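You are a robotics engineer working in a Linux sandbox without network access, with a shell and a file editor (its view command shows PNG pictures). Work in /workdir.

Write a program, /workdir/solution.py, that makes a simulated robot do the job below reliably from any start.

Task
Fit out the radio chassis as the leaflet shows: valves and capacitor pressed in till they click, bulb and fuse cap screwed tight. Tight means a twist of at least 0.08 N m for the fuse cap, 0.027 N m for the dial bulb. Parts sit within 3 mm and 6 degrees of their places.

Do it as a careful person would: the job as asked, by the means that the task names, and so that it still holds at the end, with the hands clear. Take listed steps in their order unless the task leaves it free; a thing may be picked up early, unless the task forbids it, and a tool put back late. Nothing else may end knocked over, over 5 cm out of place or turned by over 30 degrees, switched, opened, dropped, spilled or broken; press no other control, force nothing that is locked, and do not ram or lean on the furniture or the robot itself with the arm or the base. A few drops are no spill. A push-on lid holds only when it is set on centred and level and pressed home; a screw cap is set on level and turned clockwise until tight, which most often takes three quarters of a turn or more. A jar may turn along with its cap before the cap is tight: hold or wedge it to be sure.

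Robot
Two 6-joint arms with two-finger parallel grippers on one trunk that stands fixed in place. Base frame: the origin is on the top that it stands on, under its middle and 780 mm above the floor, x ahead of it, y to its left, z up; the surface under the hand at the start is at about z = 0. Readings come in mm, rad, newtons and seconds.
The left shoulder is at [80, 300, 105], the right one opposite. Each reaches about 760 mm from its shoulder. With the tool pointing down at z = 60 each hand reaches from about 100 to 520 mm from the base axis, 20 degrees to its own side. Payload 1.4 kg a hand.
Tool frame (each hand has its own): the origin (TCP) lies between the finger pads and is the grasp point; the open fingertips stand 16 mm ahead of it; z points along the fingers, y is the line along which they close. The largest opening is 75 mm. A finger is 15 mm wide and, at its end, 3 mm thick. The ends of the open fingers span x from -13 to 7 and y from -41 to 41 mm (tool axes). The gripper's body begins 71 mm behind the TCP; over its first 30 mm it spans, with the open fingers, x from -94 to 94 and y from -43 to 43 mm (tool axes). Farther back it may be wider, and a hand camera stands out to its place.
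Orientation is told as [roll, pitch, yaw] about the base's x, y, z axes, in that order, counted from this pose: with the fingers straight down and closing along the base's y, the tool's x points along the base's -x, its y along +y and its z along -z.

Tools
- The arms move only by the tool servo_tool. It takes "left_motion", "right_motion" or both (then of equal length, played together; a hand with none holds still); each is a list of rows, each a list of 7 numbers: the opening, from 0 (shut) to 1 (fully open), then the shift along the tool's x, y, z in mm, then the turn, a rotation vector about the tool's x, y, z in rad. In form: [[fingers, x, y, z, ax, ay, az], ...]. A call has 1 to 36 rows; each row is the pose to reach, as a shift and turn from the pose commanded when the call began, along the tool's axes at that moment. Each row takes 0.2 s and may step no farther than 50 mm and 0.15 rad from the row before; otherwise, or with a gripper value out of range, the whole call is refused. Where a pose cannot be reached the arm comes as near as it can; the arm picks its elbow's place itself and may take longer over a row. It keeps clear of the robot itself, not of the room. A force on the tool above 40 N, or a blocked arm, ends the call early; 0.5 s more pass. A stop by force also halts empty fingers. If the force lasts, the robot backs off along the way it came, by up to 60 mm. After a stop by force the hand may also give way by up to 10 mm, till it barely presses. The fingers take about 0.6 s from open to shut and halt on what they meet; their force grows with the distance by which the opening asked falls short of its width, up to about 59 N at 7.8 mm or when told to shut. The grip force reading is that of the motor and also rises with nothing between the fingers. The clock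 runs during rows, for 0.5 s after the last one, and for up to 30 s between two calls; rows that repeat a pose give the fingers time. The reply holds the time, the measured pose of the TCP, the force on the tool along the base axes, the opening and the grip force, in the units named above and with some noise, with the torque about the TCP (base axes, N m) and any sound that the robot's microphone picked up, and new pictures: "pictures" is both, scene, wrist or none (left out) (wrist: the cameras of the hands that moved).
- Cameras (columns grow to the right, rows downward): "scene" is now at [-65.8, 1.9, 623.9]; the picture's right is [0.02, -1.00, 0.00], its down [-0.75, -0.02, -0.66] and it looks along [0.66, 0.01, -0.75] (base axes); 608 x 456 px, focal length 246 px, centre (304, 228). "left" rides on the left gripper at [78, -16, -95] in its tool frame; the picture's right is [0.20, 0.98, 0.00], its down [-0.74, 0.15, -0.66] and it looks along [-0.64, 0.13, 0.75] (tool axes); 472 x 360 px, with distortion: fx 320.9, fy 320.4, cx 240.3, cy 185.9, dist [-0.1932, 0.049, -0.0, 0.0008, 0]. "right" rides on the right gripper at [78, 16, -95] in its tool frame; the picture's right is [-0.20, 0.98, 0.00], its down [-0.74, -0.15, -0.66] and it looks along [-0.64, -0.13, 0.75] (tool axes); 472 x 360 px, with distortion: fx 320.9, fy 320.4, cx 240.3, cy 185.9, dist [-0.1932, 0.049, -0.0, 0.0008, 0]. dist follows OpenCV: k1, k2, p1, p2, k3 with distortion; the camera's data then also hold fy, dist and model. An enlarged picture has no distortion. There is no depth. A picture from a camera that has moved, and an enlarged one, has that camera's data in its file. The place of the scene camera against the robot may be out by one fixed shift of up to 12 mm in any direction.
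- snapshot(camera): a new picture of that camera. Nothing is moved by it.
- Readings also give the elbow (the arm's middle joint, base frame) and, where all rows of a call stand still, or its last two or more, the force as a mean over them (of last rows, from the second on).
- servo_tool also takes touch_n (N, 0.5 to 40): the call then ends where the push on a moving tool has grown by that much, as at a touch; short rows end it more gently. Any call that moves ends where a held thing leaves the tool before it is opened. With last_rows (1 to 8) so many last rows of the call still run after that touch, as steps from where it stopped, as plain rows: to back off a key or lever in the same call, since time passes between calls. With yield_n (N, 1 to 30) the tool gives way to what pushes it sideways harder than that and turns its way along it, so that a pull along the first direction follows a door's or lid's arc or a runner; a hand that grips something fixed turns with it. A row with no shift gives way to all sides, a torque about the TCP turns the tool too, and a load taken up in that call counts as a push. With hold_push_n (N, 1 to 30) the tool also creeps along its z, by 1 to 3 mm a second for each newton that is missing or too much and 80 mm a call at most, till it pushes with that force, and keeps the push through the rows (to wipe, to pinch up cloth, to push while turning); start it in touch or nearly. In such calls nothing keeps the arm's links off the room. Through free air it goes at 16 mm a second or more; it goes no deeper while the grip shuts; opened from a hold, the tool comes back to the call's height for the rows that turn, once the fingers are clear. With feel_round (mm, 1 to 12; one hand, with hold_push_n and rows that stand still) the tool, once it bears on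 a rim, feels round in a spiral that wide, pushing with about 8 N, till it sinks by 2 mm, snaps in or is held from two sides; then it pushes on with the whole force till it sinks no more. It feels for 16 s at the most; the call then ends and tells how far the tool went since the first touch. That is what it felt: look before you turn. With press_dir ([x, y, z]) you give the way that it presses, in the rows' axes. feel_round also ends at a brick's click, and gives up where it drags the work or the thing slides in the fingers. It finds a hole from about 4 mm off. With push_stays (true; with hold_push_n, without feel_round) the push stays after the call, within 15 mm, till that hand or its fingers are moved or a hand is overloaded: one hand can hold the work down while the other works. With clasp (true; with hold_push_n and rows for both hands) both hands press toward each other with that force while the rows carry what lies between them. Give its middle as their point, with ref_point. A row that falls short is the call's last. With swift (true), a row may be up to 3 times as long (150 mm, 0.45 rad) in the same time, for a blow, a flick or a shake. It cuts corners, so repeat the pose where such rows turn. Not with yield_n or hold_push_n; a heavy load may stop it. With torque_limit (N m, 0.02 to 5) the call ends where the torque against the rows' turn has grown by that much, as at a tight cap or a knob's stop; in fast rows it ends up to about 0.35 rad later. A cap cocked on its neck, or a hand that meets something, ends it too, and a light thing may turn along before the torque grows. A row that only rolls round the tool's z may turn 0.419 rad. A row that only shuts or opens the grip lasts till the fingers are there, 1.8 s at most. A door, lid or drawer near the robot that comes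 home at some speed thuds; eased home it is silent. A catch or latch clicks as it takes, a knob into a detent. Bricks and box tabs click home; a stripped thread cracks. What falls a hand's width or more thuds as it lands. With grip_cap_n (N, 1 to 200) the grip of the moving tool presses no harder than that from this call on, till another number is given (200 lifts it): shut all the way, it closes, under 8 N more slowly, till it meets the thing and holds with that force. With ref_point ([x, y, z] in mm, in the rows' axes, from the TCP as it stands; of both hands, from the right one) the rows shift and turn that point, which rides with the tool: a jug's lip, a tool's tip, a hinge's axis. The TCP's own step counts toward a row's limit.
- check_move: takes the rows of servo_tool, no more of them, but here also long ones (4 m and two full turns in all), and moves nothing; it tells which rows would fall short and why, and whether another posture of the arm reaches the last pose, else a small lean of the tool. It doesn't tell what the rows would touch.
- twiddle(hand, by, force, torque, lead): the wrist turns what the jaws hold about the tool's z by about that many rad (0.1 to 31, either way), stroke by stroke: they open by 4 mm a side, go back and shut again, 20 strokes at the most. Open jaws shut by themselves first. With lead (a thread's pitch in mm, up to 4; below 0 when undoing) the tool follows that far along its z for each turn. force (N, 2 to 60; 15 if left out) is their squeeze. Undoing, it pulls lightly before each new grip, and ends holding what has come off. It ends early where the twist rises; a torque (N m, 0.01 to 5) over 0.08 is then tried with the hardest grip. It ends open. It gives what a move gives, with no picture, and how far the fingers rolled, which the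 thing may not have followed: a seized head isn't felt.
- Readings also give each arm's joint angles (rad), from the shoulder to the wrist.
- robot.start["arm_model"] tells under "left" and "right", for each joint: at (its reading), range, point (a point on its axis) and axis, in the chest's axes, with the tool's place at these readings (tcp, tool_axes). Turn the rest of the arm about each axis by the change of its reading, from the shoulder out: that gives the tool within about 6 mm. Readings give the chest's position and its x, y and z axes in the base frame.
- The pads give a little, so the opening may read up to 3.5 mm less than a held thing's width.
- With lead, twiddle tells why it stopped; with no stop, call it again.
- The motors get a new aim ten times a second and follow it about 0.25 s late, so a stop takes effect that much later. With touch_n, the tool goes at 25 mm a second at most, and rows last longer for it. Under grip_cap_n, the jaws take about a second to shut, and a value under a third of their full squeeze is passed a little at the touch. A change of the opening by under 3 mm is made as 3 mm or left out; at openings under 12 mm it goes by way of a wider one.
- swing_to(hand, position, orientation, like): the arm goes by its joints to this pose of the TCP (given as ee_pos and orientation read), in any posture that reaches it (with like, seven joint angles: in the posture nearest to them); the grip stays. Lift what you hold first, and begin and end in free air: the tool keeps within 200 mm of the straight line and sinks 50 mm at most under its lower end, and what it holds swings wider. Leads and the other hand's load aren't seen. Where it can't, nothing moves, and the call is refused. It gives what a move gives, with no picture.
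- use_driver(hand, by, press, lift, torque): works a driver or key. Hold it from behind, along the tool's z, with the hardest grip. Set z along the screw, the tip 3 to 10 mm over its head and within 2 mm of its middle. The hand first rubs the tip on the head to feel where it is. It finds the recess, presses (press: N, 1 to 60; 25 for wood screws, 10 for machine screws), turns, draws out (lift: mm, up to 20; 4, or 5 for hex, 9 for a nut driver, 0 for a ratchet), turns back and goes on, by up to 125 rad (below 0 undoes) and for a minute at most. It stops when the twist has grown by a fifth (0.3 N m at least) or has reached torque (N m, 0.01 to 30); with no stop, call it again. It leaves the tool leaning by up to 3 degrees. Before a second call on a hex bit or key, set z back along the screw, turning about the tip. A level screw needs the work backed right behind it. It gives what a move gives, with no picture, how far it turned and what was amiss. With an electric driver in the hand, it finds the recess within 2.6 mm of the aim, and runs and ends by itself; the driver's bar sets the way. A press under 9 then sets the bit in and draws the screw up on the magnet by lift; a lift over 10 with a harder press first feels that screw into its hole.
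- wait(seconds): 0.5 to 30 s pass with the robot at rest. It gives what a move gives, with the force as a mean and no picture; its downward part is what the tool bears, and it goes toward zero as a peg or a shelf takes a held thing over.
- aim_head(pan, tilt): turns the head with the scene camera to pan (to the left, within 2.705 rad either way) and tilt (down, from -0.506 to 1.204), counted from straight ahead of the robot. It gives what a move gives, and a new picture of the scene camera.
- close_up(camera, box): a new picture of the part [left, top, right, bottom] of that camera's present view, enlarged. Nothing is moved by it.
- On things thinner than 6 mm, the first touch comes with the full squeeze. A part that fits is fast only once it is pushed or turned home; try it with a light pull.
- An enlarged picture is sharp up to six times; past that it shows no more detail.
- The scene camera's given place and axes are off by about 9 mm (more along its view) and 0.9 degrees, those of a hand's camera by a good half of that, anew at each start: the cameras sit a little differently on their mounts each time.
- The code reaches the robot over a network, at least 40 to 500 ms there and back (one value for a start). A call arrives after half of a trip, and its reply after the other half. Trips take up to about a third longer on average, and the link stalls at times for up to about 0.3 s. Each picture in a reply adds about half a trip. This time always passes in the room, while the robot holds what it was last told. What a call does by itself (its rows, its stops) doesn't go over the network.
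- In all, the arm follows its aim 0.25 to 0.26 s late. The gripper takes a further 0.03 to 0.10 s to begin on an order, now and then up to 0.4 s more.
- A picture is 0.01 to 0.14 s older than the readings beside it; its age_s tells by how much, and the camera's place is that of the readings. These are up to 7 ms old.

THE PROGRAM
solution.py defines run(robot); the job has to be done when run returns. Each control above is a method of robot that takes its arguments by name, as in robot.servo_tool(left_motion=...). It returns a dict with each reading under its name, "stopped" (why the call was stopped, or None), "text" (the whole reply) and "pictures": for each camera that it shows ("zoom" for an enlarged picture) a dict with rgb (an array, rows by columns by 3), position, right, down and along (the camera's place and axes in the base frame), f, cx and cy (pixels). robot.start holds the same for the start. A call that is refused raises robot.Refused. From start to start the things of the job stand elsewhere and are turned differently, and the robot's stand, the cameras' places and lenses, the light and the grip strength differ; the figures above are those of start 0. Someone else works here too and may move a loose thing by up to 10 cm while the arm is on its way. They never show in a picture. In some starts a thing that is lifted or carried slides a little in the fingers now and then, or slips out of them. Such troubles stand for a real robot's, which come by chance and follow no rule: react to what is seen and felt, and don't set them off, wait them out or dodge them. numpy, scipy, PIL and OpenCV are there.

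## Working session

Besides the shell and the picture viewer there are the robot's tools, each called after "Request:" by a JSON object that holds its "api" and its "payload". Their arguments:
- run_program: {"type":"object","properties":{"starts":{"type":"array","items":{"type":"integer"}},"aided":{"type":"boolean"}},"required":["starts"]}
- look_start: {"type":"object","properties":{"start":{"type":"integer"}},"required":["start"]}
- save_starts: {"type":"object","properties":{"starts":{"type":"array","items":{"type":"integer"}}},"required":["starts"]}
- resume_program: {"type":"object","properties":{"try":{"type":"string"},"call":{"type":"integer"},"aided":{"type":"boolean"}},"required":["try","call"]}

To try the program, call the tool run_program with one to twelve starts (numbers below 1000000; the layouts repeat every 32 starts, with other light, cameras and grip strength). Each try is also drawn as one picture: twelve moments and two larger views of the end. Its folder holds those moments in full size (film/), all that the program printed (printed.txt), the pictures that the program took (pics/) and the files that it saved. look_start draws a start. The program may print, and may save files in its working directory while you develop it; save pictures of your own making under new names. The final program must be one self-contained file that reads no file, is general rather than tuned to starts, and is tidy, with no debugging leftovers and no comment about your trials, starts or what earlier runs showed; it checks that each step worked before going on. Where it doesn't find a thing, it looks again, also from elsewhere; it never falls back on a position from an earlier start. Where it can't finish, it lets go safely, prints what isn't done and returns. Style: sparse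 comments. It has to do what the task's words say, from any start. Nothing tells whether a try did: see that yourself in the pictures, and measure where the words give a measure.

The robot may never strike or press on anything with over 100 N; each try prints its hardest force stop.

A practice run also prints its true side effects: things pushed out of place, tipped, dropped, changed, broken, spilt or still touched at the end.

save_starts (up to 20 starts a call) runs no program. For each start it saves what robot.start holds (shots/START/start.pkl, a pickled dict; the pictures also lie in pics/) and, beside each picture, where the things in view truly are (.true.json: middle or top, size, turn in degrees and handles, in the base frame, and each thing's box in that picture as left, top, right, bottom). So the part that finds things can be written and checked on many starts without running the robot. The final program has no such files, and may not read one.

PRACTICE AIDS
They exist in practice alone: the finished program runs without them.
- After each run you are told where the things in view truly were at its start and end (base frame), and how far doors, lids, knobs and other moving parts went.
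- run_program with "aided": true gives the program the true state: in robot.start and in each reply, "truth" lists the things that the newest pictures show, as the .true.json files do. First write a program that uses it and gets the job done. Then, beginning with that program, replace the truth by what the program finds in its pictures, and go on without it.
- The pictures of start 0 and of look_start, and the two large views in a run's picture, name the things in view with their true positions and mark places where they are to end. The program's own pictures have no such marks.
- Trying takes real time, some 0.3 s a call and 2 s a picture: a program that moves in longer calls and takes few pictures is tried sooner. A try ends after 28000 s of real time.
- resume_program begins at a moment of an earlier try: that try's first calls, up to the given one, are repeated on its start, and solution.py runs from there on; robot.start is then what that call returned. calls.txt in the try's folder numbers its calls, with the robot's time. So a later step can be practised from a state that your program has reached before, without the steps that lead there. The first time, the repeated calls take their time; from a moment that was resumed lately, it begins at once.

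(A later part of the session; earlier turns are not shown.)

```bash
cd /workdir && cat src/kin.py src/vis.py
```

```text
"""Fits out the radio chassis: finds each part, stands it up if need be, and sets it in its socket."""
import cv2
import numpy as np
from scipy import ndimage
from scipy.spatial import ConvexHull
from scipy.spatial.transform import Rotation as Rot

cv2.setNumThreads(1)


class Trouble(Exception):
    pass


# ---------------------------------------------------------------- geometry

UP = np.array([0.0, 0.0, 1.0])
DOWN = np.diag([-1.0, 1.0, -1.0])


def unit(v):
    v = np.asarray(v, float)
    return v / np.maximum(np.linalg.norm(v, axis=-1, keepdims=True), 1e-12)


def rot(v):
    return Rot.from_rotvec(v).as_matrix()


def about(axis, angle):
    """Turns about the x, y or z axis, as 4 x 4 matrices."""
    T = np.zeros(np.shape(angle) + (4, 4)) + np.eye(4)
    i, j = (axis + 1) % 3, (axis + 2) % 3
    T[..., i, i] = T[..., j, j] = np.cos(angle)
    T[..., j, i] = np.sin(angle)
    T[..., i, j] = -np.sin(angle)
    return T


def pose(R, p):
    T = np.eye(4)
    T[:3, :3], T[:3, 3] = R, p
    return T


def shift(p):
    T = np.zeros(np.shape(p)[:-1] + (4, 4)) + np.eye(4)
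    T[..., :3, 3] = p
    return T


def inv(T):
    return np.linalg.inv(T)


def apply(T, P):
    P = np.asarray(P, float)
    return P @ np.swapaxes(T[..., :3, :3], -1, -2) + (T[..., None, :3, 3] if T.ndim > 2 and P.ndim > 1 else T[..., :3, 3])


def shifted(x):
    return pose(rot(x[3:6]), x[:3])


def twist_of(T):
    return np.r_[T[:3, 3], Rot.from_matrix(T[:3, :3]).as_rotvec()]


def between(A, B, share):
    return A @ shifted(share * twist_of(inv(A) @ B))


def angle_between(a, b):
    return np.arccos(np.clip((unit(a) * unit(b)).sum(-1), -1, 1))


def turn_to(a, b):
    """The least turn that takes direction a to b."""
    return pose(rot(unit(np.cross(a, b)) * angle_between(a, b)), [0, 0, 0])


def corners(lo, hi):
    return np.array([[x, y, z] for x in (lo[0], hi[0]) for y in (lo[1], hi[1]) for z in (lo[2], hi[2])], float)


def heading(azimuth, lean, roll=0.0):
    """Tool axes that lean from straight down toward the azimuth, the camera underneath."""
    return rot([0, 0, azimuth]) @ rot([0, -lean, 0]) @ DOWN @ rot([0, 0, roll])


class Block:
    """A convex body, for hiding what lies behind it."""

    def __init__(self, points):
        hull = ConvexHull(points)
        self.points = hull.points[hull.vertices]
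        self.planes = np.unique(hull.equations.round(4), axis=0)
        self.centre = (self.points.max(0) + self.points.min(0)) / 2
        self.radius = np.linalg.norm(self.points - self.centre, axis=1).max()

    def entry(self, P, d, grow):
        """After what share of the way d from each point the body is met; infinite where it is not."""
        P, d = np.broadcast_arrays(P, d)
        t = np.clip(((self.centre - P) * d).sum(1) / (d * d).sum(1), 0, 1)
        near = np.linalg.norm(P + t[:, None] * d - self.centre, axis=1) < self.radius + grow
        share = np.full(len(P), np.inf)
        if near.any():
            out = P[near] @ self.planes[:, :3].T + self.planes[:, 3] - grow
            rate = d[near] @ self.planes[:, :3].T
            t = -out / np.where(np.abs(rate) < 1e-9, 1e-9, rate)
            enter = np.where(rate < 0, t, 0).max(1, initial=0)
            share[near] = np.where(enter < np.where(rate >= 0, t, 1).min(1, initial=1), enter, np.inf)
        return share

    def hides(self, P, eye, grow):
        return np.isfinite(self.entry(P, eye - P, grow))


class Solid:
    """A box, or with two half sizes a cylinder, to keep clear of."""

    def __init__(self, T, half):
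        self.back, self.half = inv(T).astype(np.float32), np.array(half, np.float32)

    def distance(self, P):
        x, y, z = self.back[:3, :3] @ P.reshape(-1, 3).T + self.back[:3, 3:]
        sides = [np.sqrt(x * x + y * y)] if len(self.half) == 2 else [np.abs(x), np.abs(y)]
        d = np.array(sides + [np.abs(z)]) - self.half[:, None]
        return (np.sqrt((np.maximum(d, 0) ** 2).sum(0)) + np.minimum(d.max(0), 0)).reshape(P.shape[:-1])


def box_solid(lo, hi, T=np.eye(4)):
    return Solid(T @ shift((np.array(lo) + hi) / 2), (np.array(hi) - lo) / 2)


def rod_solid(a, b, radius):
    return Solid(shift((a + b) / 2) @ turn_to(UP, b - a + 1e-6), [radius, np.linalg.norm(b - a) / 2])


def clearance(groups, solids, enough):
    """The least gap to any solid, for groups of balls (centres for each alternative, radii)."""
    gap = np.full(len(groups[0][0]), float(enough))
    for P, radii in groups:
        P = P.astype(np.float32)
        middle = P.mean(1)
        size = (np.linalg.norm(P[0] - middle[0], axis=1) + radii).max()
        for solid in solids:
            near = (solid.distance(middle) - size < gap) & (gap > -8)
            if near.any():
                gap[near] = np.minimum(gap[near], (solid.distance(P[near]) - radii).min(1))
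    return gap


# ---------------------------------------------------------------- pictures

def camera_pose(pic):
    R = np.array([pic['right'], pic['down'], pic['along']], float).T
    return pose(Rot.from_matrix(R).as_matrix(), pic['position'])


class View:
    """An undistorted picture. T is the camera's pose in the chassis frame, given its pose as read."""

    def __init__(self, pic):
        self.rgb = np.asarray(pic['rgb'], np.uint8)
        self.h, self.w = self.rgb.shape[:2]
        self.f = pic['f']
        self.c = np.array([pic['cx'], pic['cy']]) - 0.5
        self.given = camera_pose(pic)
        self.T = self.given
        self.tone = np.log(cv2.GaussianBlur(self.rgb.astype(np.float32), (0, 0), 0.7) + 30)
        self.covers = []
        self.colours = self.depth = None
        self.cache = {}

    def pixels(self, Pc):
        return self.c + self.f * Pc[..., :2] / np.maximum(Pc[..., 2:], 1.0)

    def project(self, P):
        return self.pixels(apply(inv(self.T), P))

    def rays(self, uv):
        uv = np.asarray(uv, float)
        return np.concatenate([(uv - self.c) / self.f, np.ones(uv.shape[:-1] + (1,))], -1) @ self.T[:3, :3].T

    def on_plane(self, uv, z):
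        d = self.rays(uv)
        return self.T[:3, 3] + d * ((z - self.T[2, 3]) / np.minimum(d[..., 2:], -1e-6))

    def shows(self, uv, border=2):
        ok = (uv[..., 0] > border) & (uv[..., 0] < self.w - 1 - border)
        ok &= (uv[..., 1] > border) & (uv[..., 1] < self.h - 1 - border)
        return ok

    def lookup(self, image, uv):
        return image[np.clip(uv[..., 1] + 0.5, 0, self.h - 1).astype(int), np.clip(uv[..., 0] + 0.5, 0, self.w - 1).astype(int)]

    def edges_along(self, uv, normal, reach):
        """The strongest edges on each normal: their offsets in pixels and their strengths in 0..1."""
        s = np.arange(-np.ceil(reach) - 2, np.ceil(reach) + 3)
        line = uv[:, None] + s[None, :, None] * normal[:, None]
        along = normal[:, None, ::-1] * [1, -1]
        prof = sum(cv2.remap(self.tone, (line + k * along).astype(np.float32), None, cv2.INTER_LINEAR,
                             borderMode=cv2.BORDER_REPLICATE) for k in (-2, -1, 0, 1, 2)) / 5
        d = prof[:, 2:] - prof[:, :-2]
        grey = d.mean(2, keepdims=True)
        mag = np.sqrt(grey[..., 0] ** 2 + 2 * ((d - grey) ** 2).sum(2))
        a, b, c = mag[:, :-2], mag[:, 1:-1], mag[:, 2:]
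        peak = np.where((b > a) & (b >= c), b, 0)
        at = s[2:-2] + np.clip(0.5 * (a - c) / np.minimum(a - 2 * b + c, -1e-9), -0.5, 0.5)
        best = np.argsort(-peak, 1)[:, :6]
        peak = np.take_along_axis(peak, best, 1)
        return np.take_along_axis(at, best, 1), peak ** 2 / (peak ** 2 + 0.07 ** 2)

    def oriented(self, spread):
        """For each of 12 normal directions, how strong an edge lies within about `spread` pixels."""
        spread = int(round(spread))
        if spread not in self.cache:
            tone = cv2.GaussianBlur(self.tone, (0, 0), 0.8)
            grey = tone.mean(2, keepdims=True)
            tone = grey / 3 ** 0.5 + 2 ** 0.5 * (tone - grey)
            gx, gy = (cv2.Sobel(tone, cv2.CV_32F, *k, scale=0.25) for k in ((1, 0), (0, 1)))
            xx, yy, xy = (cv2.GaussianBlur((p * q).sum(2), (0, 0), 1.0) for p, q in ((gx, gx), (gy, gy), (gx, gy)))
            power, angle = np.hypot(xx - yy, 2 * xy), np.arctan2(2 * xy, xx - yy)
            strength = power / (power + 0.045 ** 2)
            disc = cv2.getStructuringElement(cv2.MORPH_ELLIPSE, (2 * spread + 1,) * 2)
            maps = []
            for k in range(12):
                m = (strength * np.exp(3.0 * (np.cos(angle - k * np.pi / 6) - 1))).astype(np.float32)
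                maps.append(cv2.blur(cv2.dilate(m, disc), (spread // 2 * 2 + 1,) * 2))
            self.cache[spread] = np.stack([(255 * m).astype(np.uint8) for m in maps], -1)
        return self.cache[spread]

    def edge_support(self, uv, tangent, spread):
        k = np.round(np.arctan2(tangent[..., 0], -tangent[..., 1]) * 12 / np.pi).astype(int) % 12
        v = np.clip(uv[..., 1] + 0.5, 0, self.h - 1).astype(int)
        return self.oriented(spread)[v, np.clip(uv[..., 0] + 0.5, 0, self.w - 1).astype(int), k] / np.float32(255)

    def hues(self):
        """Brightness, warmth and redness against yellowness, as logarithms."""
        logs = np.log(cv2.GaussianBlur(self.rgb.astype(np.float32), (0, 0), 1.0) + 6)
        return logs @ np.array([[1 / 3, 1, 1], [1 / 3, 0, -2], [1 / 3, -1, 1]], np.float32)


def circle(r, z, step, centre=(0, 0)):
    a = np.linspace(0, 2 * np.pi, max(8, int(2 * np.pi * r / step)), endpoint=False)
    out = np.c_[np.cos(a), np.sin(a), 0 * a]
    return r * out + [centre[0], centre[1], z], np.c_[-out[:, 1], out[:, 0], 0 * a], out


def segment(a, b, step):
    a, b = np.asarray(a, float), np.asarray(b, float)
    n = max(1, int(np.linalg.norm(b - a) / step))
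    return a + ((np.arange(n) + 0.5) / n)[:, None] * (b - a), np.tile(unit(b - a), (n, 1))


def box_edges(lo, hi, eye, step, rounded=0.0, inner=True):
    """The outline of a box as seen from the eye, and the edges inside it."""
    ends, lines = np.array([np.add(lo, rounded), np.subtract(hi, rounded)], float), []
    for k in range(3):
        across = [(k + 1) % 3, (k + 2) % 3]
        for sides in ([0, 0], [0, 1], [1, 0], [1, 1]):
            a, b = ends.copy()
            a[across] = b[across] = ends[sides, across]
            out = np.zeros(3)
            out[across] = np.subtract(sides, 0.5)
            facing = ((eye - a) * out > 0).sum()
            if facing == 1:
                normal = np.cross(b - a, eye - a)
                out = normal * np.sign(normal @ out)
            if facing == 1 or (facing and inner):
                lines.append(segment(a + rounded * unit(out), b + rounded * unit(out), step))
    return lines


def lathe_edges(profile, marks, eye, step):
    """Outline of a turned body (profile: height, radius) and its marked circles, as seen from the eye."""
    lines, across, bearing = [], np.hypot(eye[0], eye[1]) + 1e-9, np.arctan2(eye[1], eye[0])
    normals = [unit([z1 - z0, r0 - r1]) for (z0, r0), (z1, r1) in zip(profile, profile[1:])]
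    for (z0, r0), (z1, r1), (nr, nz) in zip(profile, profile[1:], normals):
        c = (r0 - nz * (eye[2] - z0) / nr) / across if abs(nr) > 1e-6 else 2
        if abs(c) < 1:
            for a in (bearing + np.arccos(c), bearing - np.arccos(c)):
                lines.append(segment([r0 * np.cos(a), r0 * np.sin(a), z0], [r1 * np.cos(a), r1 * np.sin(a), z1], step))
    for (z, r), before, after in zip(profile[1:], normals, normals[1:]):
        P, tangent, out = circle(r, z, step)
        radial = out @ eye - r
        one, other = (n[0] * radial + n[1] * (eye[2] - z) > 0 for n in (before, after))
        keep = one | other if z in marks else one ^ other
        lines.append((P[keep], tangent[keep]))
    return lines


def joined(lines):
    return np.vstack([P for P, _ in lines]), np.vstack([t for _, t in lines])


def hidden(P, eye, bodies, grow=-0.4):
    """Which points are covered by any of the bodies, given as (block, its pose)."""
    gone = np.zeros(len(P), bool)
    for block, T in bodies:
        back = inv(T)
        gone |= block.hides(apply(back, P), apply(back, eye), grow)
    return gone


class Fit:
    """Moves model contours onto picture edges, from coarse to fine, under a Gaussian prior.

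    sights: (view, contour) pairs, contour(eye, step) giving points and tangents in the body's frame.
    place(x): the body's pose in the camera of each sight. prior(x): whitened residuals.
    """

    def __init__(self, sights, place, prior, x, widths, step=2.0):
        self.x = np.array(x, float)
        for width in widths:
            found = [self.gather(view, contour, T, width, step) for (view, contour), T in zip(sights, place(self.x))]
            for shrink in (1.0, 1.0, 0.7, 0.7):
                self.step(found, place, prior, width * shrink)
        self.found = [self.gather(view, contour, T, widths[-1], step) for (view, contour), T in zip(sights, place(self.x))]
        self.hits = [(power * np.exp(-0.5 * (at / max(1.0, 0.45 * scale)) ** 2)).max(1, initial=0)
                     for _, _, _, _, at, power, scale in self.found]
        self.count = sum(len(h) for h in self.hits)
        self.score = sum(h.sum() for h in self.hits) / max(self.count, 20)

    @staticmethod
    def gather(view, contour, T, width, step):
        P, tangent = contour(inv(T)[:3, 3], step)
        Pc = apply(T, P)
        uv = view.pixels(Pc)
        d = view.pixels(apply(T, P + 0.1 * tangent)) - uv
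        length = np.linalg.norm(d, axis=1)
        ok = view.shows(uv, 3) & (Pc[:, 2] > 20) & (length > 0.025 * view.f / np.maximum(Pc[:, 2], 20))
        if not ok.any():
            return view, P[ok], uv[ok], uv[ok], np.zeros((0, 1)), np.zeros((0, 1)), 1.0
        normal = d[ok, ::-1] * [1, -1] / length[ok, None]
        scale = view.f / np.median(Pc[ok, 2])
        at, power = view.edges_along(uv[ok], normal, max(2.5, 2.5 * width * scale))
        return view, P[ok], uv[ok], normal, at, power, scale

    def step(self, found, place, prior, width):
        def offsets(x):
            return np.concatenate([((view.pixels(apply(T, P)) - uv) * normal).sum(1)
                                   for (view, P, uv, normal, *_), T in zip(found, place(x))] + [prior(x)])

        now = offsets(self.x)
        aim, weight, start = np.zeros(len(now)), np.ones(len(now)), 0
        for _, P, _, _, at, power, scale in found:
            part = slice(start, start + len(P))
            start += len(P)
            sigma = max(0.8, width * scale)
            w = power * np.exp(-0.5 * ((at - now[part, None]) / sigma) ** 2)
            total = w.sum(1)
            aim[part] = (w * at).sum(1) / (total + 1e-12)
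            weight[part] = total / (total + 0.25) / (2 * sigma) ** 2
        J = np.array([(offsets(self.x + 1e-4 * e) - now) / 1e-4 for e in np.eye(len(self.x))]).T
        self.information = (J * weight[:, None]).T @ J + 1e-9 * np.eye(len(self.x))
        self.x = self.x + np.linalg.solve(self.information, J.T @ (weight * (aim - now)))


def whitener(information, slip, wobble):
    return inv(np.linalg.cholesky(inv(information) + np.diag([slip] * 3 + [wobble] * 3) ** 2))


def box_round(Pc, f, centre, size):
    """The box of a camera's picture that holds these points (camera frame), with a border."""
    uv = centre + f * Pc[:, :2] / np.maximum(Pc[:, 2:], 10)
    half = np.maximum(np.ptp(uv, axis=0) * 0.55 + 6, 0.085 * np.array(size))
    half = min((half / size).max(), 0.5) * np.array(size)
    middle = np.clip((uv.max(0) + uv.min(0)) / 2, half, size - half)
    return [float(v) for v in np.r_[middle - half, middle + half]]
```

```bash
cd /workdir && cat src/model.py src/arm.py
```

```text
# ---------------------------------------------------------------- the kit, in the chassis frame (mm)

PLATE = 56.8
BOARD = 9.0
# x, y, outer radius, inner radius, height
TUBES = {
    'bulb': (-7.55, -146.0, 7.45, 5.0, 9.6),
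    'fuse': (45.7, -135.95, 10.0, 6.4, 19.7),
    'large valve': (40.65, 43.25, 20.3, 16.75, 8.5),
    'capacitor': (40.65, -18.2, 18.85, 15.15, 8.5),
    'red valve': (40.65, -77.6, 17.35, 13.65, 8.5),
    'left': (-39.8, 125.8, 14.8, 11.25, 8.5),
    'middle': (-39.8, 13.05, 14.8, 11.25, 8.5),
    'right': (-39.8, -99.7, 14.8, 11.25, 8.5),
}
FRAMES = {'silver coil': (-39.8, 69.4, 15.5, 13.4, 8.45), 'copper coil': (-39.8, -43.3, 15.5, 13.4, 8.45)}
SOCKETS = {**TUBES, **FRAMES}
BODY = ([-80, -162, BOARD], [80, 162, PLATE])
CORE = ([23.2, 88.85, PLATE], [58.4, 153.7, PLATE + 51.5])
WINDING = ([11, 100, PLATE + 6], [71, 143, PLATE + 46])
KNOBS = [([-94, y - 12, 25], [-80, y + 12, 52]) for y in (-135, 135)]
CHASSIS = [Block(corners(*box)) for box in [BODY, CORE, WINDING] + KNOBS]
BOARD_BOX = ([-115, -375, 0], [115, 375, BOARD])
HOLDERS = [(-75, -215, 12.5, 8), (-75, -277, 12, 8)]
LEAFLET, LEAFLET_POSE = ([0, -212, 0], [60, 212, 330]), shift([117, 0, 0]) @ about(1, 0.63)
FURNITURE = [(block, np.eye(4)) for block in CHASSIS] + [(Block(corners(*LEAFLET)), LEAFLET_POSE)]
BULK = [box_solid(*box) for box in [BODY, CORE, WINDING] + KNOBS] + [box_solid(*LEAFLET, LEAFLET_POSE)]
FIXTURES = BULK + [Solid(shift([x, y, BOARD]), [r, h]) for x, y, r, h in HOLDERS]
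FIXTURES += [Solid(shift([x, y, PLATE]), [r] * (1 + (name in FRAMES)) + [h]) for name, (x, y, r, _, h) in SOCKETS.items()]
COLLARS = [(Block(np.vstack([circle(r, z, 4)[0] for z in (0, h)])), shift([x, y, PLATE])) for x, y, r, _, h in TUBES.values()]
COLLARS += [(Block(corners([-r, -r, 0], [r, r, h])), shift([x, y, PLATE])) for x, y, r, _, h in FRAMES.values()]
COLLARS += [(Block(np.vstack([circle(r, z, 4)[0] for z in (0, h)])), shift([x, y, BOARD])) for x, y, r, h in HOLDERS]
PLATE_SPOTS = [(-55, -138), (-38, -138), (-60, -14), (-60, 41), (-60, -72), (-60, 98), (0, -110)]
FLOORS = [box_solid(*BOARD_BOX), box_solid([-900, -900, -80], [900, 900, 0])]


def chassis_edges(eye, step):
    lines = []
    for x, y, outer, inner, h in TUBES.values():
        lines += [circle(r, PLATE + h, step, (x, y))[:2] for r in (outer, inner)]
        P, tangent, out = circle(outer, PLATE, step, (x, y))
        near = out @ (eye - [x, y, 0]) > outer
        lines.append((P[near], tangent[near]))
        P, tangent, _ = circle(inner, PLATE, step, (x, y))
        mouth = P + (eye - P) * h / max(eye[2] - PLATE, 1)
        clear = np.hypot(mouth[:, 0] - x, mouth[:, 1] - y) < inner - 0.5
        lines.append((P[clear], tangent[clear]))
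    for x, y, outer, inner, h in FRAMES.values():
        lines += box_edges([x - outer, y - outer, PLATE], [x + outer, y + outer, PLATE + h], eye, step)
        rim = corners([x - inner, y - inner, PLATE + h], [x + inner, y + inner, PLATE + h])[[0, 2, 6, 4, 0]]
        lines += [segment(a, b, step) for a, b in zip(rim, rim[1:])]
    rim = corners([-79.2, -162, PLATE], [79.2, 162, PLATE])[[0, 2, 6, 4, 0]]
    lines += [segment(a, b, 2 * step) for a, b in zip(rim, rim[1:])]
    lines += [circle(2.2, PLATE + 1.1, step, (-73.2, y))[:2] for y in np.linspace(-154, 154, 6)]
    lines += box_edges(*CORE, eye, 1.5 * step)
    P, tangent = joined(lines)
    seen = ~(CHASSIS[1].hides(P, eye, -1) | CHASSIS[2].hides(P, eye, 1))
    return P[seen], tangent[seen]


def landmarks(eye, step):
    P, tangent = joined(box_edges(*BOARD_BOX, eye, 3 * step) + [circle(r, BOARD + h, step, (x, y))[:2] for x, y, r, h in HOLDERS])
    seen = ~hidden(P, eye, FURNITURE)
    return joined([(P[seen], tangent[seen]), chassis_edges(eye, step)])


# ranges of brightness, warmth and redness against the board
COLOURS = {
    'dark': [(-9, -0.45), (-0.45, 0.1), (-0.1, 0.2)],
    'grey': [(-0.9, 0.35), (-0.5, -0.14), (-0.08, 0.15)],
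    'metal': [(-0.4, 9), (-0.55, -0.14), (-0.1, 0.15)],
    'amber': [(-0.8, 9), (0.1, 1.2), (-0.9, -0.22)],
    'red': [(-9, 9), (0, 1.5), (0.4, 2)],
    'blue': [(-9, 9), (-1.5, -0.5), (-0.05, 0.4)],
    'copper': [(-9, 9), (0.52, 2), (-0.35, 0.35)],
}


class Kind:
    """A kind of part: its outline as (height, radius), the circles that show on it, where to grip it, and its colours upward."""

    def __init__(self, name, outline, marks, grips, zones, core=None, square=False, rise=35, squeeze=200):
        self.name, self.outline, self.marks, self.grips, self.square = name, outline, marks, grips, square
        self.borders, self.colours = zones[1::2], np.array([list(COLOURS).index(colour) for colour in zones[::2]])
        self.length, self.radius = outline[-1][0], max(r for _, r in outline)
        self.rise, self.squeeze = rise, squeeze
        self.usual = 0.65 if core else 0.73 if 'metal' == zones[-1] else 0.77  # how well it matches a picture
        self.core = []
        if core:
            low, high, disc, stem = core
            self.core = [(low, 0), (low, disc), (low + 0.6, disc), (low + 0.6, stem),
                         (high - 0.6, stem), (high - 0.6, disc), (high, disc), (high, 0)]
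        r = self.radius
        self.box = ([-r, -r, 0], [r, r, self.length])
        rings = [circle(r, z, r / 2)[0] for z, r in outline if r > 0]
        self.block = Block(corners(*self.box) if square else np.vstack(rings))
        self.middle = shift([0, 0, self.length / 2])

    def width(self, height):
        return 2 * np.interp(height + np.arange(-8, 9), *np.array(self.outline).T).max()

    def contour(self, eye, step):
        if self.square:
            dot = [circle(3.9, self.length + 0.5, step)[:2]] if eye[2] > self.length + 10 else []
            return joined(box_edges(*self.box, eye, step, 1.0, step >= 2) + dot)
        lines = lathe_edges(self.outline, self.marks, eye, step)
        if self.core:
            lines += lathe_edges(self.core, [self.core[2][0], self.core[5][0]], eye, step)
        return joined(lines)

    def frame(self, T, border):
        return apply(T, corners(np.subtract(self.box[0], border), np.add(self.box[1], border)))

    def solid(self, T):
        return Solid(T @ self.middle, [self.radius] * (1 + self.square) + [self.length / 2])

    def balls(self):
        radius = self.radius * (1.3 if self.square else 1.05)
        heights = np.linspace(0.7 * radius, self.length - 0.7 * radius, 5)
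        return np.c_[heights[:, None] * UP, np.full(5, radius)]


SMALL = Kind('small valve', [(0, 0), (0, 9.8), (1.4, 10.7), (20, 10.7), (20.1, 10.55), (53, 10.5), (59.1, 8), (62, 2.3), (62, 0)],
             [20], [42, 34], ['dark', 20, 'grey'], core=(23.4, 45.6, 8.1, 5.4))
LARGE = Kind('large valve', [(0, 0), (0, 15.6), (1.2, 16.4), (19.6, 16.4), (19.7, 14.5), (23.9, 15.15), (54.7, 19.5),
                             (74.1, 14.05), (83.8, 13.5), (91, 4.05), (91, 0)], [19.6], [54], ['dark', 20, 'grey'],
             core=(22.7, 74.3, 11.8, 8.1))
RED = Kind('red valve', [(0, 0), (0, 13.15), (19.6, 13.15), (25.1, 13.45), (47.1, 15.8), (67.4, 11.55), (79, 4), (79, 0)],
           [0, 19.6, 79], [47], ['dark', 20, 'red'])
CAPACITOR = Kind('capacitor', [(0, 0), (0, 13.85), (1.7, 14.85), (49.6, 15), (55.9, 15.05), (66.6, 14.6), (68, 12.2), (68, 0)],
                 [49.6, 55.9, 68], [48, 38], ['blue', 50, 'metal', 56, 'blue'])
BULB = Kind('bulb', [(0, 0), (0, 3.7), (1.4, 4.7), (11.8, 4.9), (16.9, 7.8), (28.5, 7.7), (31.7, 5.7), (34, 3.8), (34, 0)],
            [11.8], [24], ['amber'], squeeze=25)
FUSE = Kind('fuse', [(0, 0), (0, 6.35), (6.6, 6.45), (29, 6.45), (36, 6.35), (36, 0)], [0, 6.6, 29, 36], [30], ['metal'])
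CAP = Kind('fuse cap', [(0, 0), (0, 10.4), (0, 13.35), (30, 13.35), (30, 0)], [0, 30], [20], ['dark'])
CAN = Kind('screening can', [(0, 0), (0, 16.75), (12.3, 16.85), (54.4, 16.85), (67.7, 16.7), (70, 15.05), (70, 4.85), (70, 0)],
           [0, 12.3, 54.4, 67.7, 70], [48, 38], ['dark', 0, 'metal'], rise=72)
COPPER, SILVER = (Kind(name, [(0, 0), (0, 13), (56, 13), (56, 0)], [], [44, 36], [colour], square=True)
                  for name, colour in [('copper coil', 'copper'), ('silver coil', 'metal')])
KINDS = [BULB, FUSE, CAP, LARGE, CAPACITOR, RED, SMALL, CAN, COPPER, SILVER]
KIT = KINDS + [SMALL, CAN] * 2

# ---------------------------------------------------------------- the hand, in the tool frame

FULL = 75.0
TIP = 16.8
FINGER_OUTLINE = np.array([[-39, 1.4, -23.5], [-5, -0.2, 14.9], [6.5, 0.3, 17], [7.65, 2.6, 16.5], [8, 7.4, -11], [8.1, 23.8, -50.5]])
FINGER = [Block([[-5, 0, 15], [6.5, 0, 17], [7.6, 2.6, 16.5], [-5, 2.6, 15], [8, 0.5, -11], [8, 7.4, -11], [-28, 1, -11], [-28, 6, -11]]),
          Block([[8, 0.5, -11], [8, 7.4, -11], [-28, 1, -11], [-28, 6, -11], [9, 2, -60], [9, 25, -60], [8.1, 24, -50],
                 [-80, 2, -60], [-80, 25, -60]])]
PALM = Block(corners([-94, -45, -101], [12, 45, -60]))


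def finger_edges(opening):
    def contour(eye, step):
        sides = [(FINGER_OUTLINE + [0, opening / 2, 0]) * [1, s, 1] for s in (1, -1)]
        return joined([segment(a, b, step) for side in sides for a, b in zip(side, side[1:])])
    return contour


def finger_balls():
    balls = []
    for z in (TIP - 0.5, 12, 7, 1, -5, -11, -19, -28, -38, -48, -58):
        back = max(-5.5 - 1.2 * (TIP - z), -86)
        thick = np.interp(-z, [-TIP, 11, 50], [2.6, 7.4, 24])
        margin = np.interp(-z, [-TIP, 0, 50], [0.5, 1.0, 4.0])
        for x in np.linspace(back, 7.6, 3 + int((7.6 - back) / (9 if z > -12 else 22))):
            balls += [[x, 0.5 + margin, z, margin], [x, thick, z, margin]]
    return np.array(balls)


FINGER_BALLS = finger_balls()
PALM_BALLS = np.array([[x, y, -80, 18] for x in (-80, -42, -4) for y in (-34, 0, 34)] + [[-44, 0, z, 40] for z in (-115, -150)]
                      + [[x, 0, -104, 16] for x in (25, 50)], float)


def hand_balls(opening, side):
    """Groups of balls (x, y, z, radius) that cover the hand."""
    fingers = np.vstack([(FINGER_BALLS + [0, opening / 2, 0, 0]) * [1, s, 1, 1] for s in (1, -1)])
    ends = fingers[:, 2] > -20
    return [fingers[ends], fingers[~ends], np.vstack([PALM_BALLS, [78, -16 * side, -95, 24]])]


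def hand_covers(T, opening):
    return [(block, T @ np.diag([1, s, 1, 1]) @ shift([0, opening / 2, 0])) for block in FINGER for s in (1, -1)] + [(PALM, T)]


# ---------------------------------------------------------------- the arms

JOINTS = [0, 1, 3, 4, 5, 6]
LINKS = np.array([[20, 0, 0], [0, 0, 264.0], [-60, 0, 245.0], [0, 0, 74.05], [44.05, 0, 166.33]])
LINK_MASS = np.array([1.47, 0.98, 0.47, 0.4, 0.75])
# shift and turn of the foot, joint offsets, give per N m, shift and turn of the camera
CAL_SPREAD = np.r_[[12] * 3, 0.004, 0.004, 0.02, [0.02] * 3, [0.06] * 3, 1e-4, 0.001, 0.002, 0.004, 0.004, 1e-4, [7] * 3, [0.008] * 3]
CAL_USUAL = np.r_[np.zeros(12), 0, 0.0005, 0.0015, 0.003, 0.003, 0, np.zeros(6)]


def frames(q):
    """Shoulder, elbow, wrist pitch, wrist yaw and tool for joint angles q, from the arm's foot."""
    q = np.moveaxis(np.asarray(q, float), -1, 0)
    found = [about(2, q[0]) @ shift(LINKS[0])]
    for angle, link in zip(q[1:4], LINKS[1:4]):
        found.append(found[-1] @ about(1, angle) @ shift(link))
    return found + [found[-1] @ about(0, q[4]) @ about(2, q[5]) @ shift(LINKS[4])]


def angles_for(T):
    """Inverse of frames; beyond reach the elbow comes out straight."""
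    wrist = apply(T, -LINKS[4])
    yaw = np.arctan2(wrist[..., 1], wrist[..., 0])
    M = about(2, -yaw) @ T
    pitch = np.arctan2(M[..., 0, 2], M[..., 2, 2]) % (2 * np.pi)
    r = np.hypot(wrist[..., 0], wrist[..., 1]) - LINKS[0, 0] - LINKS[3, 2] * np.sin(pitch)
    z = wrist[..., 2] - LINKS[3, 2] * np.cos(pitch)
    upper, fore = np.linalg.norm(LINKS[1:3], axis=1)
    bend = np.arccos(np.clip((r * r + z * z - upper ** 2 - fore ** 2) / (2 * upper * fore), -1, 1))
    shoulder = np.arctan2(r, z) - np.arctan2(fore * np.sin(bend), upper + fore * np.cos(bend))
    elbow = bend - np.arctan2(LINKS[2, 0], LINKS[2, 2])
    return np.stack([yaw, shoulder, elbow, pitch - shoulder - elbow, -np.arcsin(np.clip(M[..., 1, 2], -1, 1)),
                     np.arctan2(M[..., 1, 0], M[..., 1, 1])], -1)


def gravity_load(q):
    F = frames(q)
    points = np.array([np.zeros(3)] + [f[:3, 3] for f in F[:4]] + [F[3][:3, 3]])
    axes = np.array([UP] + [F[0][:3, 1]] * 3 + [F[3][:3, 0], F[4][:3, 2]])
    centres = np.vstack([(points[1:4] + points[2:5]) / 2, apply(F[4], [[-44, 0, -131], [-44, 0, -90]])])
    lever = centres[None] - points[:, None]
    moment = axes[:, None, 1] * lever[..., 0] - axes[:, None, 0] * lever[..., 1]
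    return (moment * np.triu(np.ones((6, 5)), -1)) @ LINK_MASS * 9.81e-3


class Arm:
    """One arm, with the model that maps its readings to where the hand truly is."""

    def __init__(self, robot, hand):
        self.robot, self.hand = robot, hand
        self.side = side = 1 if hand == 'left' else -1
        start, model = robot.start, robot.start['arm_model'][hand]
        chest = pose(np.array(start['chest axes']).T, start['chest position'])
        self.root = chest @ shift([*model['point'][0][:2], model['point'][1][2]])
        ends = (np.array(model['range'])[JOINTS].T - [0, 0, 0, 0, np.pi / 2, 0]) * [-side, 1, 1, 1, -side, -side]
        self.lo, self.hi = np.maximum(ends.min(0), [-1.9, -0.9, 0.45, -9, -1.35, -9]), np.minimum(ends.max(0), [1.9, 9, 2.8, 9, 1.35, 9])
        self.reply = start
        self.grip, self.sounds = 1.0, ''
        self.load = self.hold = None
        self.stand = self.nudge = np.eye(4)
        self.cal = CAL_USUAL.copy()
        self.sightings = []
        self.finger_sighting = None
        self.mount = inv(self.read) @ camera_pose(start['pictures'][hand])
        self.looks = 1

    def reading(self, name):
        return self.reply[self.hand + '_' + name]

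    @property
    def opening(self):
        return self.reading('opening')

    @property
    def read(self):
        return pose(Rot.from_euler('xyz', self.reading('orientation')).as_matrix() @ DOWN, self.reading('ee_pos'))

    @property
    def motors(self):
        return angles_for(inv(self.root) @ self.read)

    @property
    def foot(self):
        return self.nudge @ self.stand @ self.root @ shifted(self.cal[:6])

    @property
    def held(self):
        return self.T @ self.hold

    @property
    def laden(self):
        return self.opening > self.load.kind.radius

    @property
    def rest(self):
        return self.stand @ pose(heading(self.side * 0.35, 0.75), [280, self.side * 380, 320])

    @property
    def lens(self):
        return self.mount @ shifted(self.cal[18:])

    def slack(self, q):
        return self.cal[6:12] + self.cal[12:18] * gravity_load(q)

    @property
    def q(self):
        return self.motors + self.slack(self.motors)

    @property
    def T(self):
        return self.tool_at(self.q)

    def tool_at(self, q):
        return self.foot @ frames(q)[4]

    def joints_for(self, T):
        return angles_for(inv(self.foot) @ T)

    def room(self, q):
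        """How far the joints are from their nearest stop."""
        q = q - self.slack(np.array([0, 0.5, 1.3, 1.0, 0, 0]))
        return np.minimum(q - self.lo, self.hi - q).min(-1)

    def reading_for(self, q):
        return self.root @ frames(q - self.slack(q - self.slack(q)))[4]

    def calibrate(self):
        def misfit(cal):
            foot, lens = self.stand @ self.root @ shifted(cal[:6]), self.mount @ shifted(cal[18:])
            tools = frames(motors + cal[6:12] + cal[12:18] * loads)[4]
            errors = np.array(backs) @ foot @ tools @ lens
            errors = np.c_[errors[:, :3, 3], Rot.from_matrix(errors[:, :3, :3]).as_rotvec()]
            found = [np.einsum('kij,kj->ki', weights, errors).ravel(), (cal - CAL_USUAL) / CAL_SPREAD]
            if self.finger_sighting:
                found.append(self.finger_sighting[1] @ twist_of(self.finger_sighting[0] @ lens))
            return np.concatenate(found)

        motors, loads, backs, weights = (np.array(column) for column in zip(*self.sightings))
        count = 6 * len(motors)
        for _ in range(3):
            r = misfit(self.cal)
            J = np.array([(misfit(self.cal + 1e-3 * s) - r) / 1e-3 for s in np.diag(CAL_SPREAD)]).T
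            w = np.r_[np.repeat(1 / (1 + (r[:count].reshape(-1, 6) ** 2).sum(1) / 40), 6), np.ones(len(r) - count)]
            self.cal = self.cal - CAL_SPREAD * np.linalg.solve((J * w[:, None]).T @ J, J.T @ (w * r))

    def add_sighting(self, view, information):
        self.sightings.append((view.motors, gravity_load(view.motors), inv(view.T), whitener(information, 0.4, 0.0015)))
        self.calibrate()
        self.nudge = np.eye(4)

    def look(self, box=(0, 0, 472, 360)):
        view = View(self.robot.close_up(camera=self.hand, box=[float(b) for b in box])['pictures']['zoom'])
        self.looks += 1
        if self.looks < 8:
            self.mount = between(self.mount, inv(self.read) @ view.given, 1 / self.looks)
        view.motors = angles_for(inv(self.root) @ view.given @ inv(self.mount))
        view.tool = self.tool_at(view.motors + self.slack(view.motors))
        view.T = view.tool @ self.lens
        view.covers = hand_covers(view.tool, self.opening)
        return view

    def look_at(self, points):
        return self.look(box_round(apply(inv(self.T @ self.lens), points), 300, (240, 186), (472, 360)))

    def send(self, rows, **options):
        rows = [[float(v) for v in row] for row in rows]
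        self.reply = self.robot.servo_tool(**{self.hand + '_motion': rows}, **options)
        self.sounds += ' '.join(line for line in self.reply['text'].splitlines() if line.startswith('heard'))
        return self.reply

    def follow(self, path, step=40.0, turn=0.13, **options):
        """Runs through the joint angles in turn, by straight lines between them."""
        dense = [self.q]
        for q in path:
            dense += list(np.linspace(dense[-1], q, int(np.abs(q - dense[-1]).max() / 0.02) + 2)[1:])
        poses = frames(dense)[4]
        gaps = inv(poses[:-1]) @ poses[1:]
        effort = np.maximum(np.linalg.norm(gaps[:, :3, 3], axis=1) / step, Rot.from_matrix(gaps[:, :3, :3]).magnitude() / turn)
        way = np.r_[0, np.cumsum(effort + 1e-6)]
        marks = np.linspace(0, way[-1], int(way[-1] * 1.1) + 2)[1:]
        if len(marks) > 2:
            marks = np.r_[0.4 * marks[0], marks[:-1], marks[-1] - 0.3 * marks[0], marks[-1]]
        goals = [self.reading_for(np.array([np.interp(m, way, column) for column in np.array(dense).T])) for m in marks]
        for chunk in np.array_split(np.arange(len(goals)), (len(goals) + 17) // 18):
            back = inv(self.read)
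            if self.send([[self.grip, *twist_of(back @ goals[k])] for k in chunk], **options)['stopped']:
                raise Trouble('the %s arm was stopped: %s' % (self.hand, self.reply['stopped']))

    def glide(self, *goals, step=15.0, **options):
        """Takes the tool along straight lines."""
        poses = [self.T]
        for T in goals:
            poses += [between(poses[-1], T, share) for share in np.linspace(0, 1, 7)[1:]]
        self.follow(self.joints_for(np.array(poses[1:])), step, 0.1, **options)

    def trace(self, base, poses, **options):
        """One row for each pose, as a move from the base pose: the load that the arm bears now stays on."""
        q = self.joints_for(np.array([base] + list(poses)))
        back = inv(self.reading_for(q[0]))
        return self.send([[self.grip, *twist_of(back @ self.reading_for(angles))] for angles in q[1:]], **options)

    def open_to(self, opening, rows=2, **options):
        self.grip = float(np.clip(opening / FULL, 0, 1))
        return self.send([[self.grip, 0, 0, 0, 0, 0, 0]] * rows, **options)

    def push(self, force, rows, **options):
        return self.send([[self.grip, 0, 0, 0, 0, 0, 0]] * rows, hold_push_n=force, press_dir=self.row_axis(-UP), **options)

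    def stir(self, centre, width, force, rows):
        """Presses down and spirals out and back in, round a centre that is given from where the tool stands."""
        T, steps = self.T, np.arange(rows)
        radii, angles = np.interp(steps, [0, 0.45 * rows, rows - 1], [0.8, width, 0]), self.looks + steps * np.pi / 4
        ring = np.c_[radii * np.cos(angles), radii * np.sin(angles), 0 * angles] + np.multiply(centre, [1, 1, 0])
        self.trace(T, shift(ring) @ T, hold_push_n=force, press_dir=self.row_axis(-UP))

    def wriggle(self, point, force):
        """Presses down while twisting to and fro, and rocking a little, about the point."""
        steps = np.arange(1, 25) * np.pi / 4
        rock = 0.03 * np.sin(steps / 6)
        turns = rot(np.c_[rock * np.cos(0.7 * steps), rock * np.sin(0.7 * steps), 0.18 * np.sin(steps)])
        T = self.T
        self.trace(T, [pose(R, point) @ shift(-point) @ T for R in turns], hold_push_n=force, press_dir=self.row_axis(-UP))

    def row_axis(self, direction):
        """A true direction, in the axes that the rows are told in."""
        return [float(v) for v in unit((inv(self.read) @ self.reading_for(self.joints_for(shift(8 * unit(direction)) @ self.T)))[:3, 3])]

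    def gaps(self, q, opening, solids, held=None, enough=12.0, floors=()):
        """At each of the joint angles, how near the hand, its load and the forearm come to anything."""
        F = [self.foot @ f for f in frames(q)]
        groups = [(apply(F[4], balls[:, :3]), balls[:, 3]) for balls in hand_balls(opening, self.side)]
        shoulder, elbow, pitch, yaw = (f[:, None, :3, 3] for f in F[:4])
        palm, upper = groups[2][0] - shoulder, unit(elbow - shoulder)
        along = np.clip((palm * upper).sum(-1, keepdims=True), -100, LINKS[1, 2])
        own = (np.linalg.norm(palm - along * upper, axis=-1) - groups[2][1]).min(1) - 55
        groups.append((np.concatenate([elbow + s * (pitch - elbow) for s in (0, 0.25, 0.5, 0.75, 1)], 1), np.full(5, 48)))
        groups.append((yaw, np.full(1, 48)))
        if held:
            balls = held[0].balls()
            groups.append((apply(F[4] @ held[1], balls[:, :3]), balls[:, 3]))
        gap = np.where(own > 0, clearance(groups, solids, enough), own)
        if floors:
            low = np.minimum((clearance(groups[:1], floors, 2) + 1) * enough / 3, clearance(groups[1:], floors, enough))
            gap = np.minimum(gap, low)
        return gap

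    def solids(self):
        F = [self.foot @ f for f in frames(self.q)]
        points = [f[:3, 3] for f in F[:4]]
        return [rod_solid(a - 30 * unit(b - a), b + 30 * unit(b - a), 55) for a, b in zip(points, points[1:])] + [
            box_solid([-100, -70, -200], [100, 70, 25], F[4])]
```

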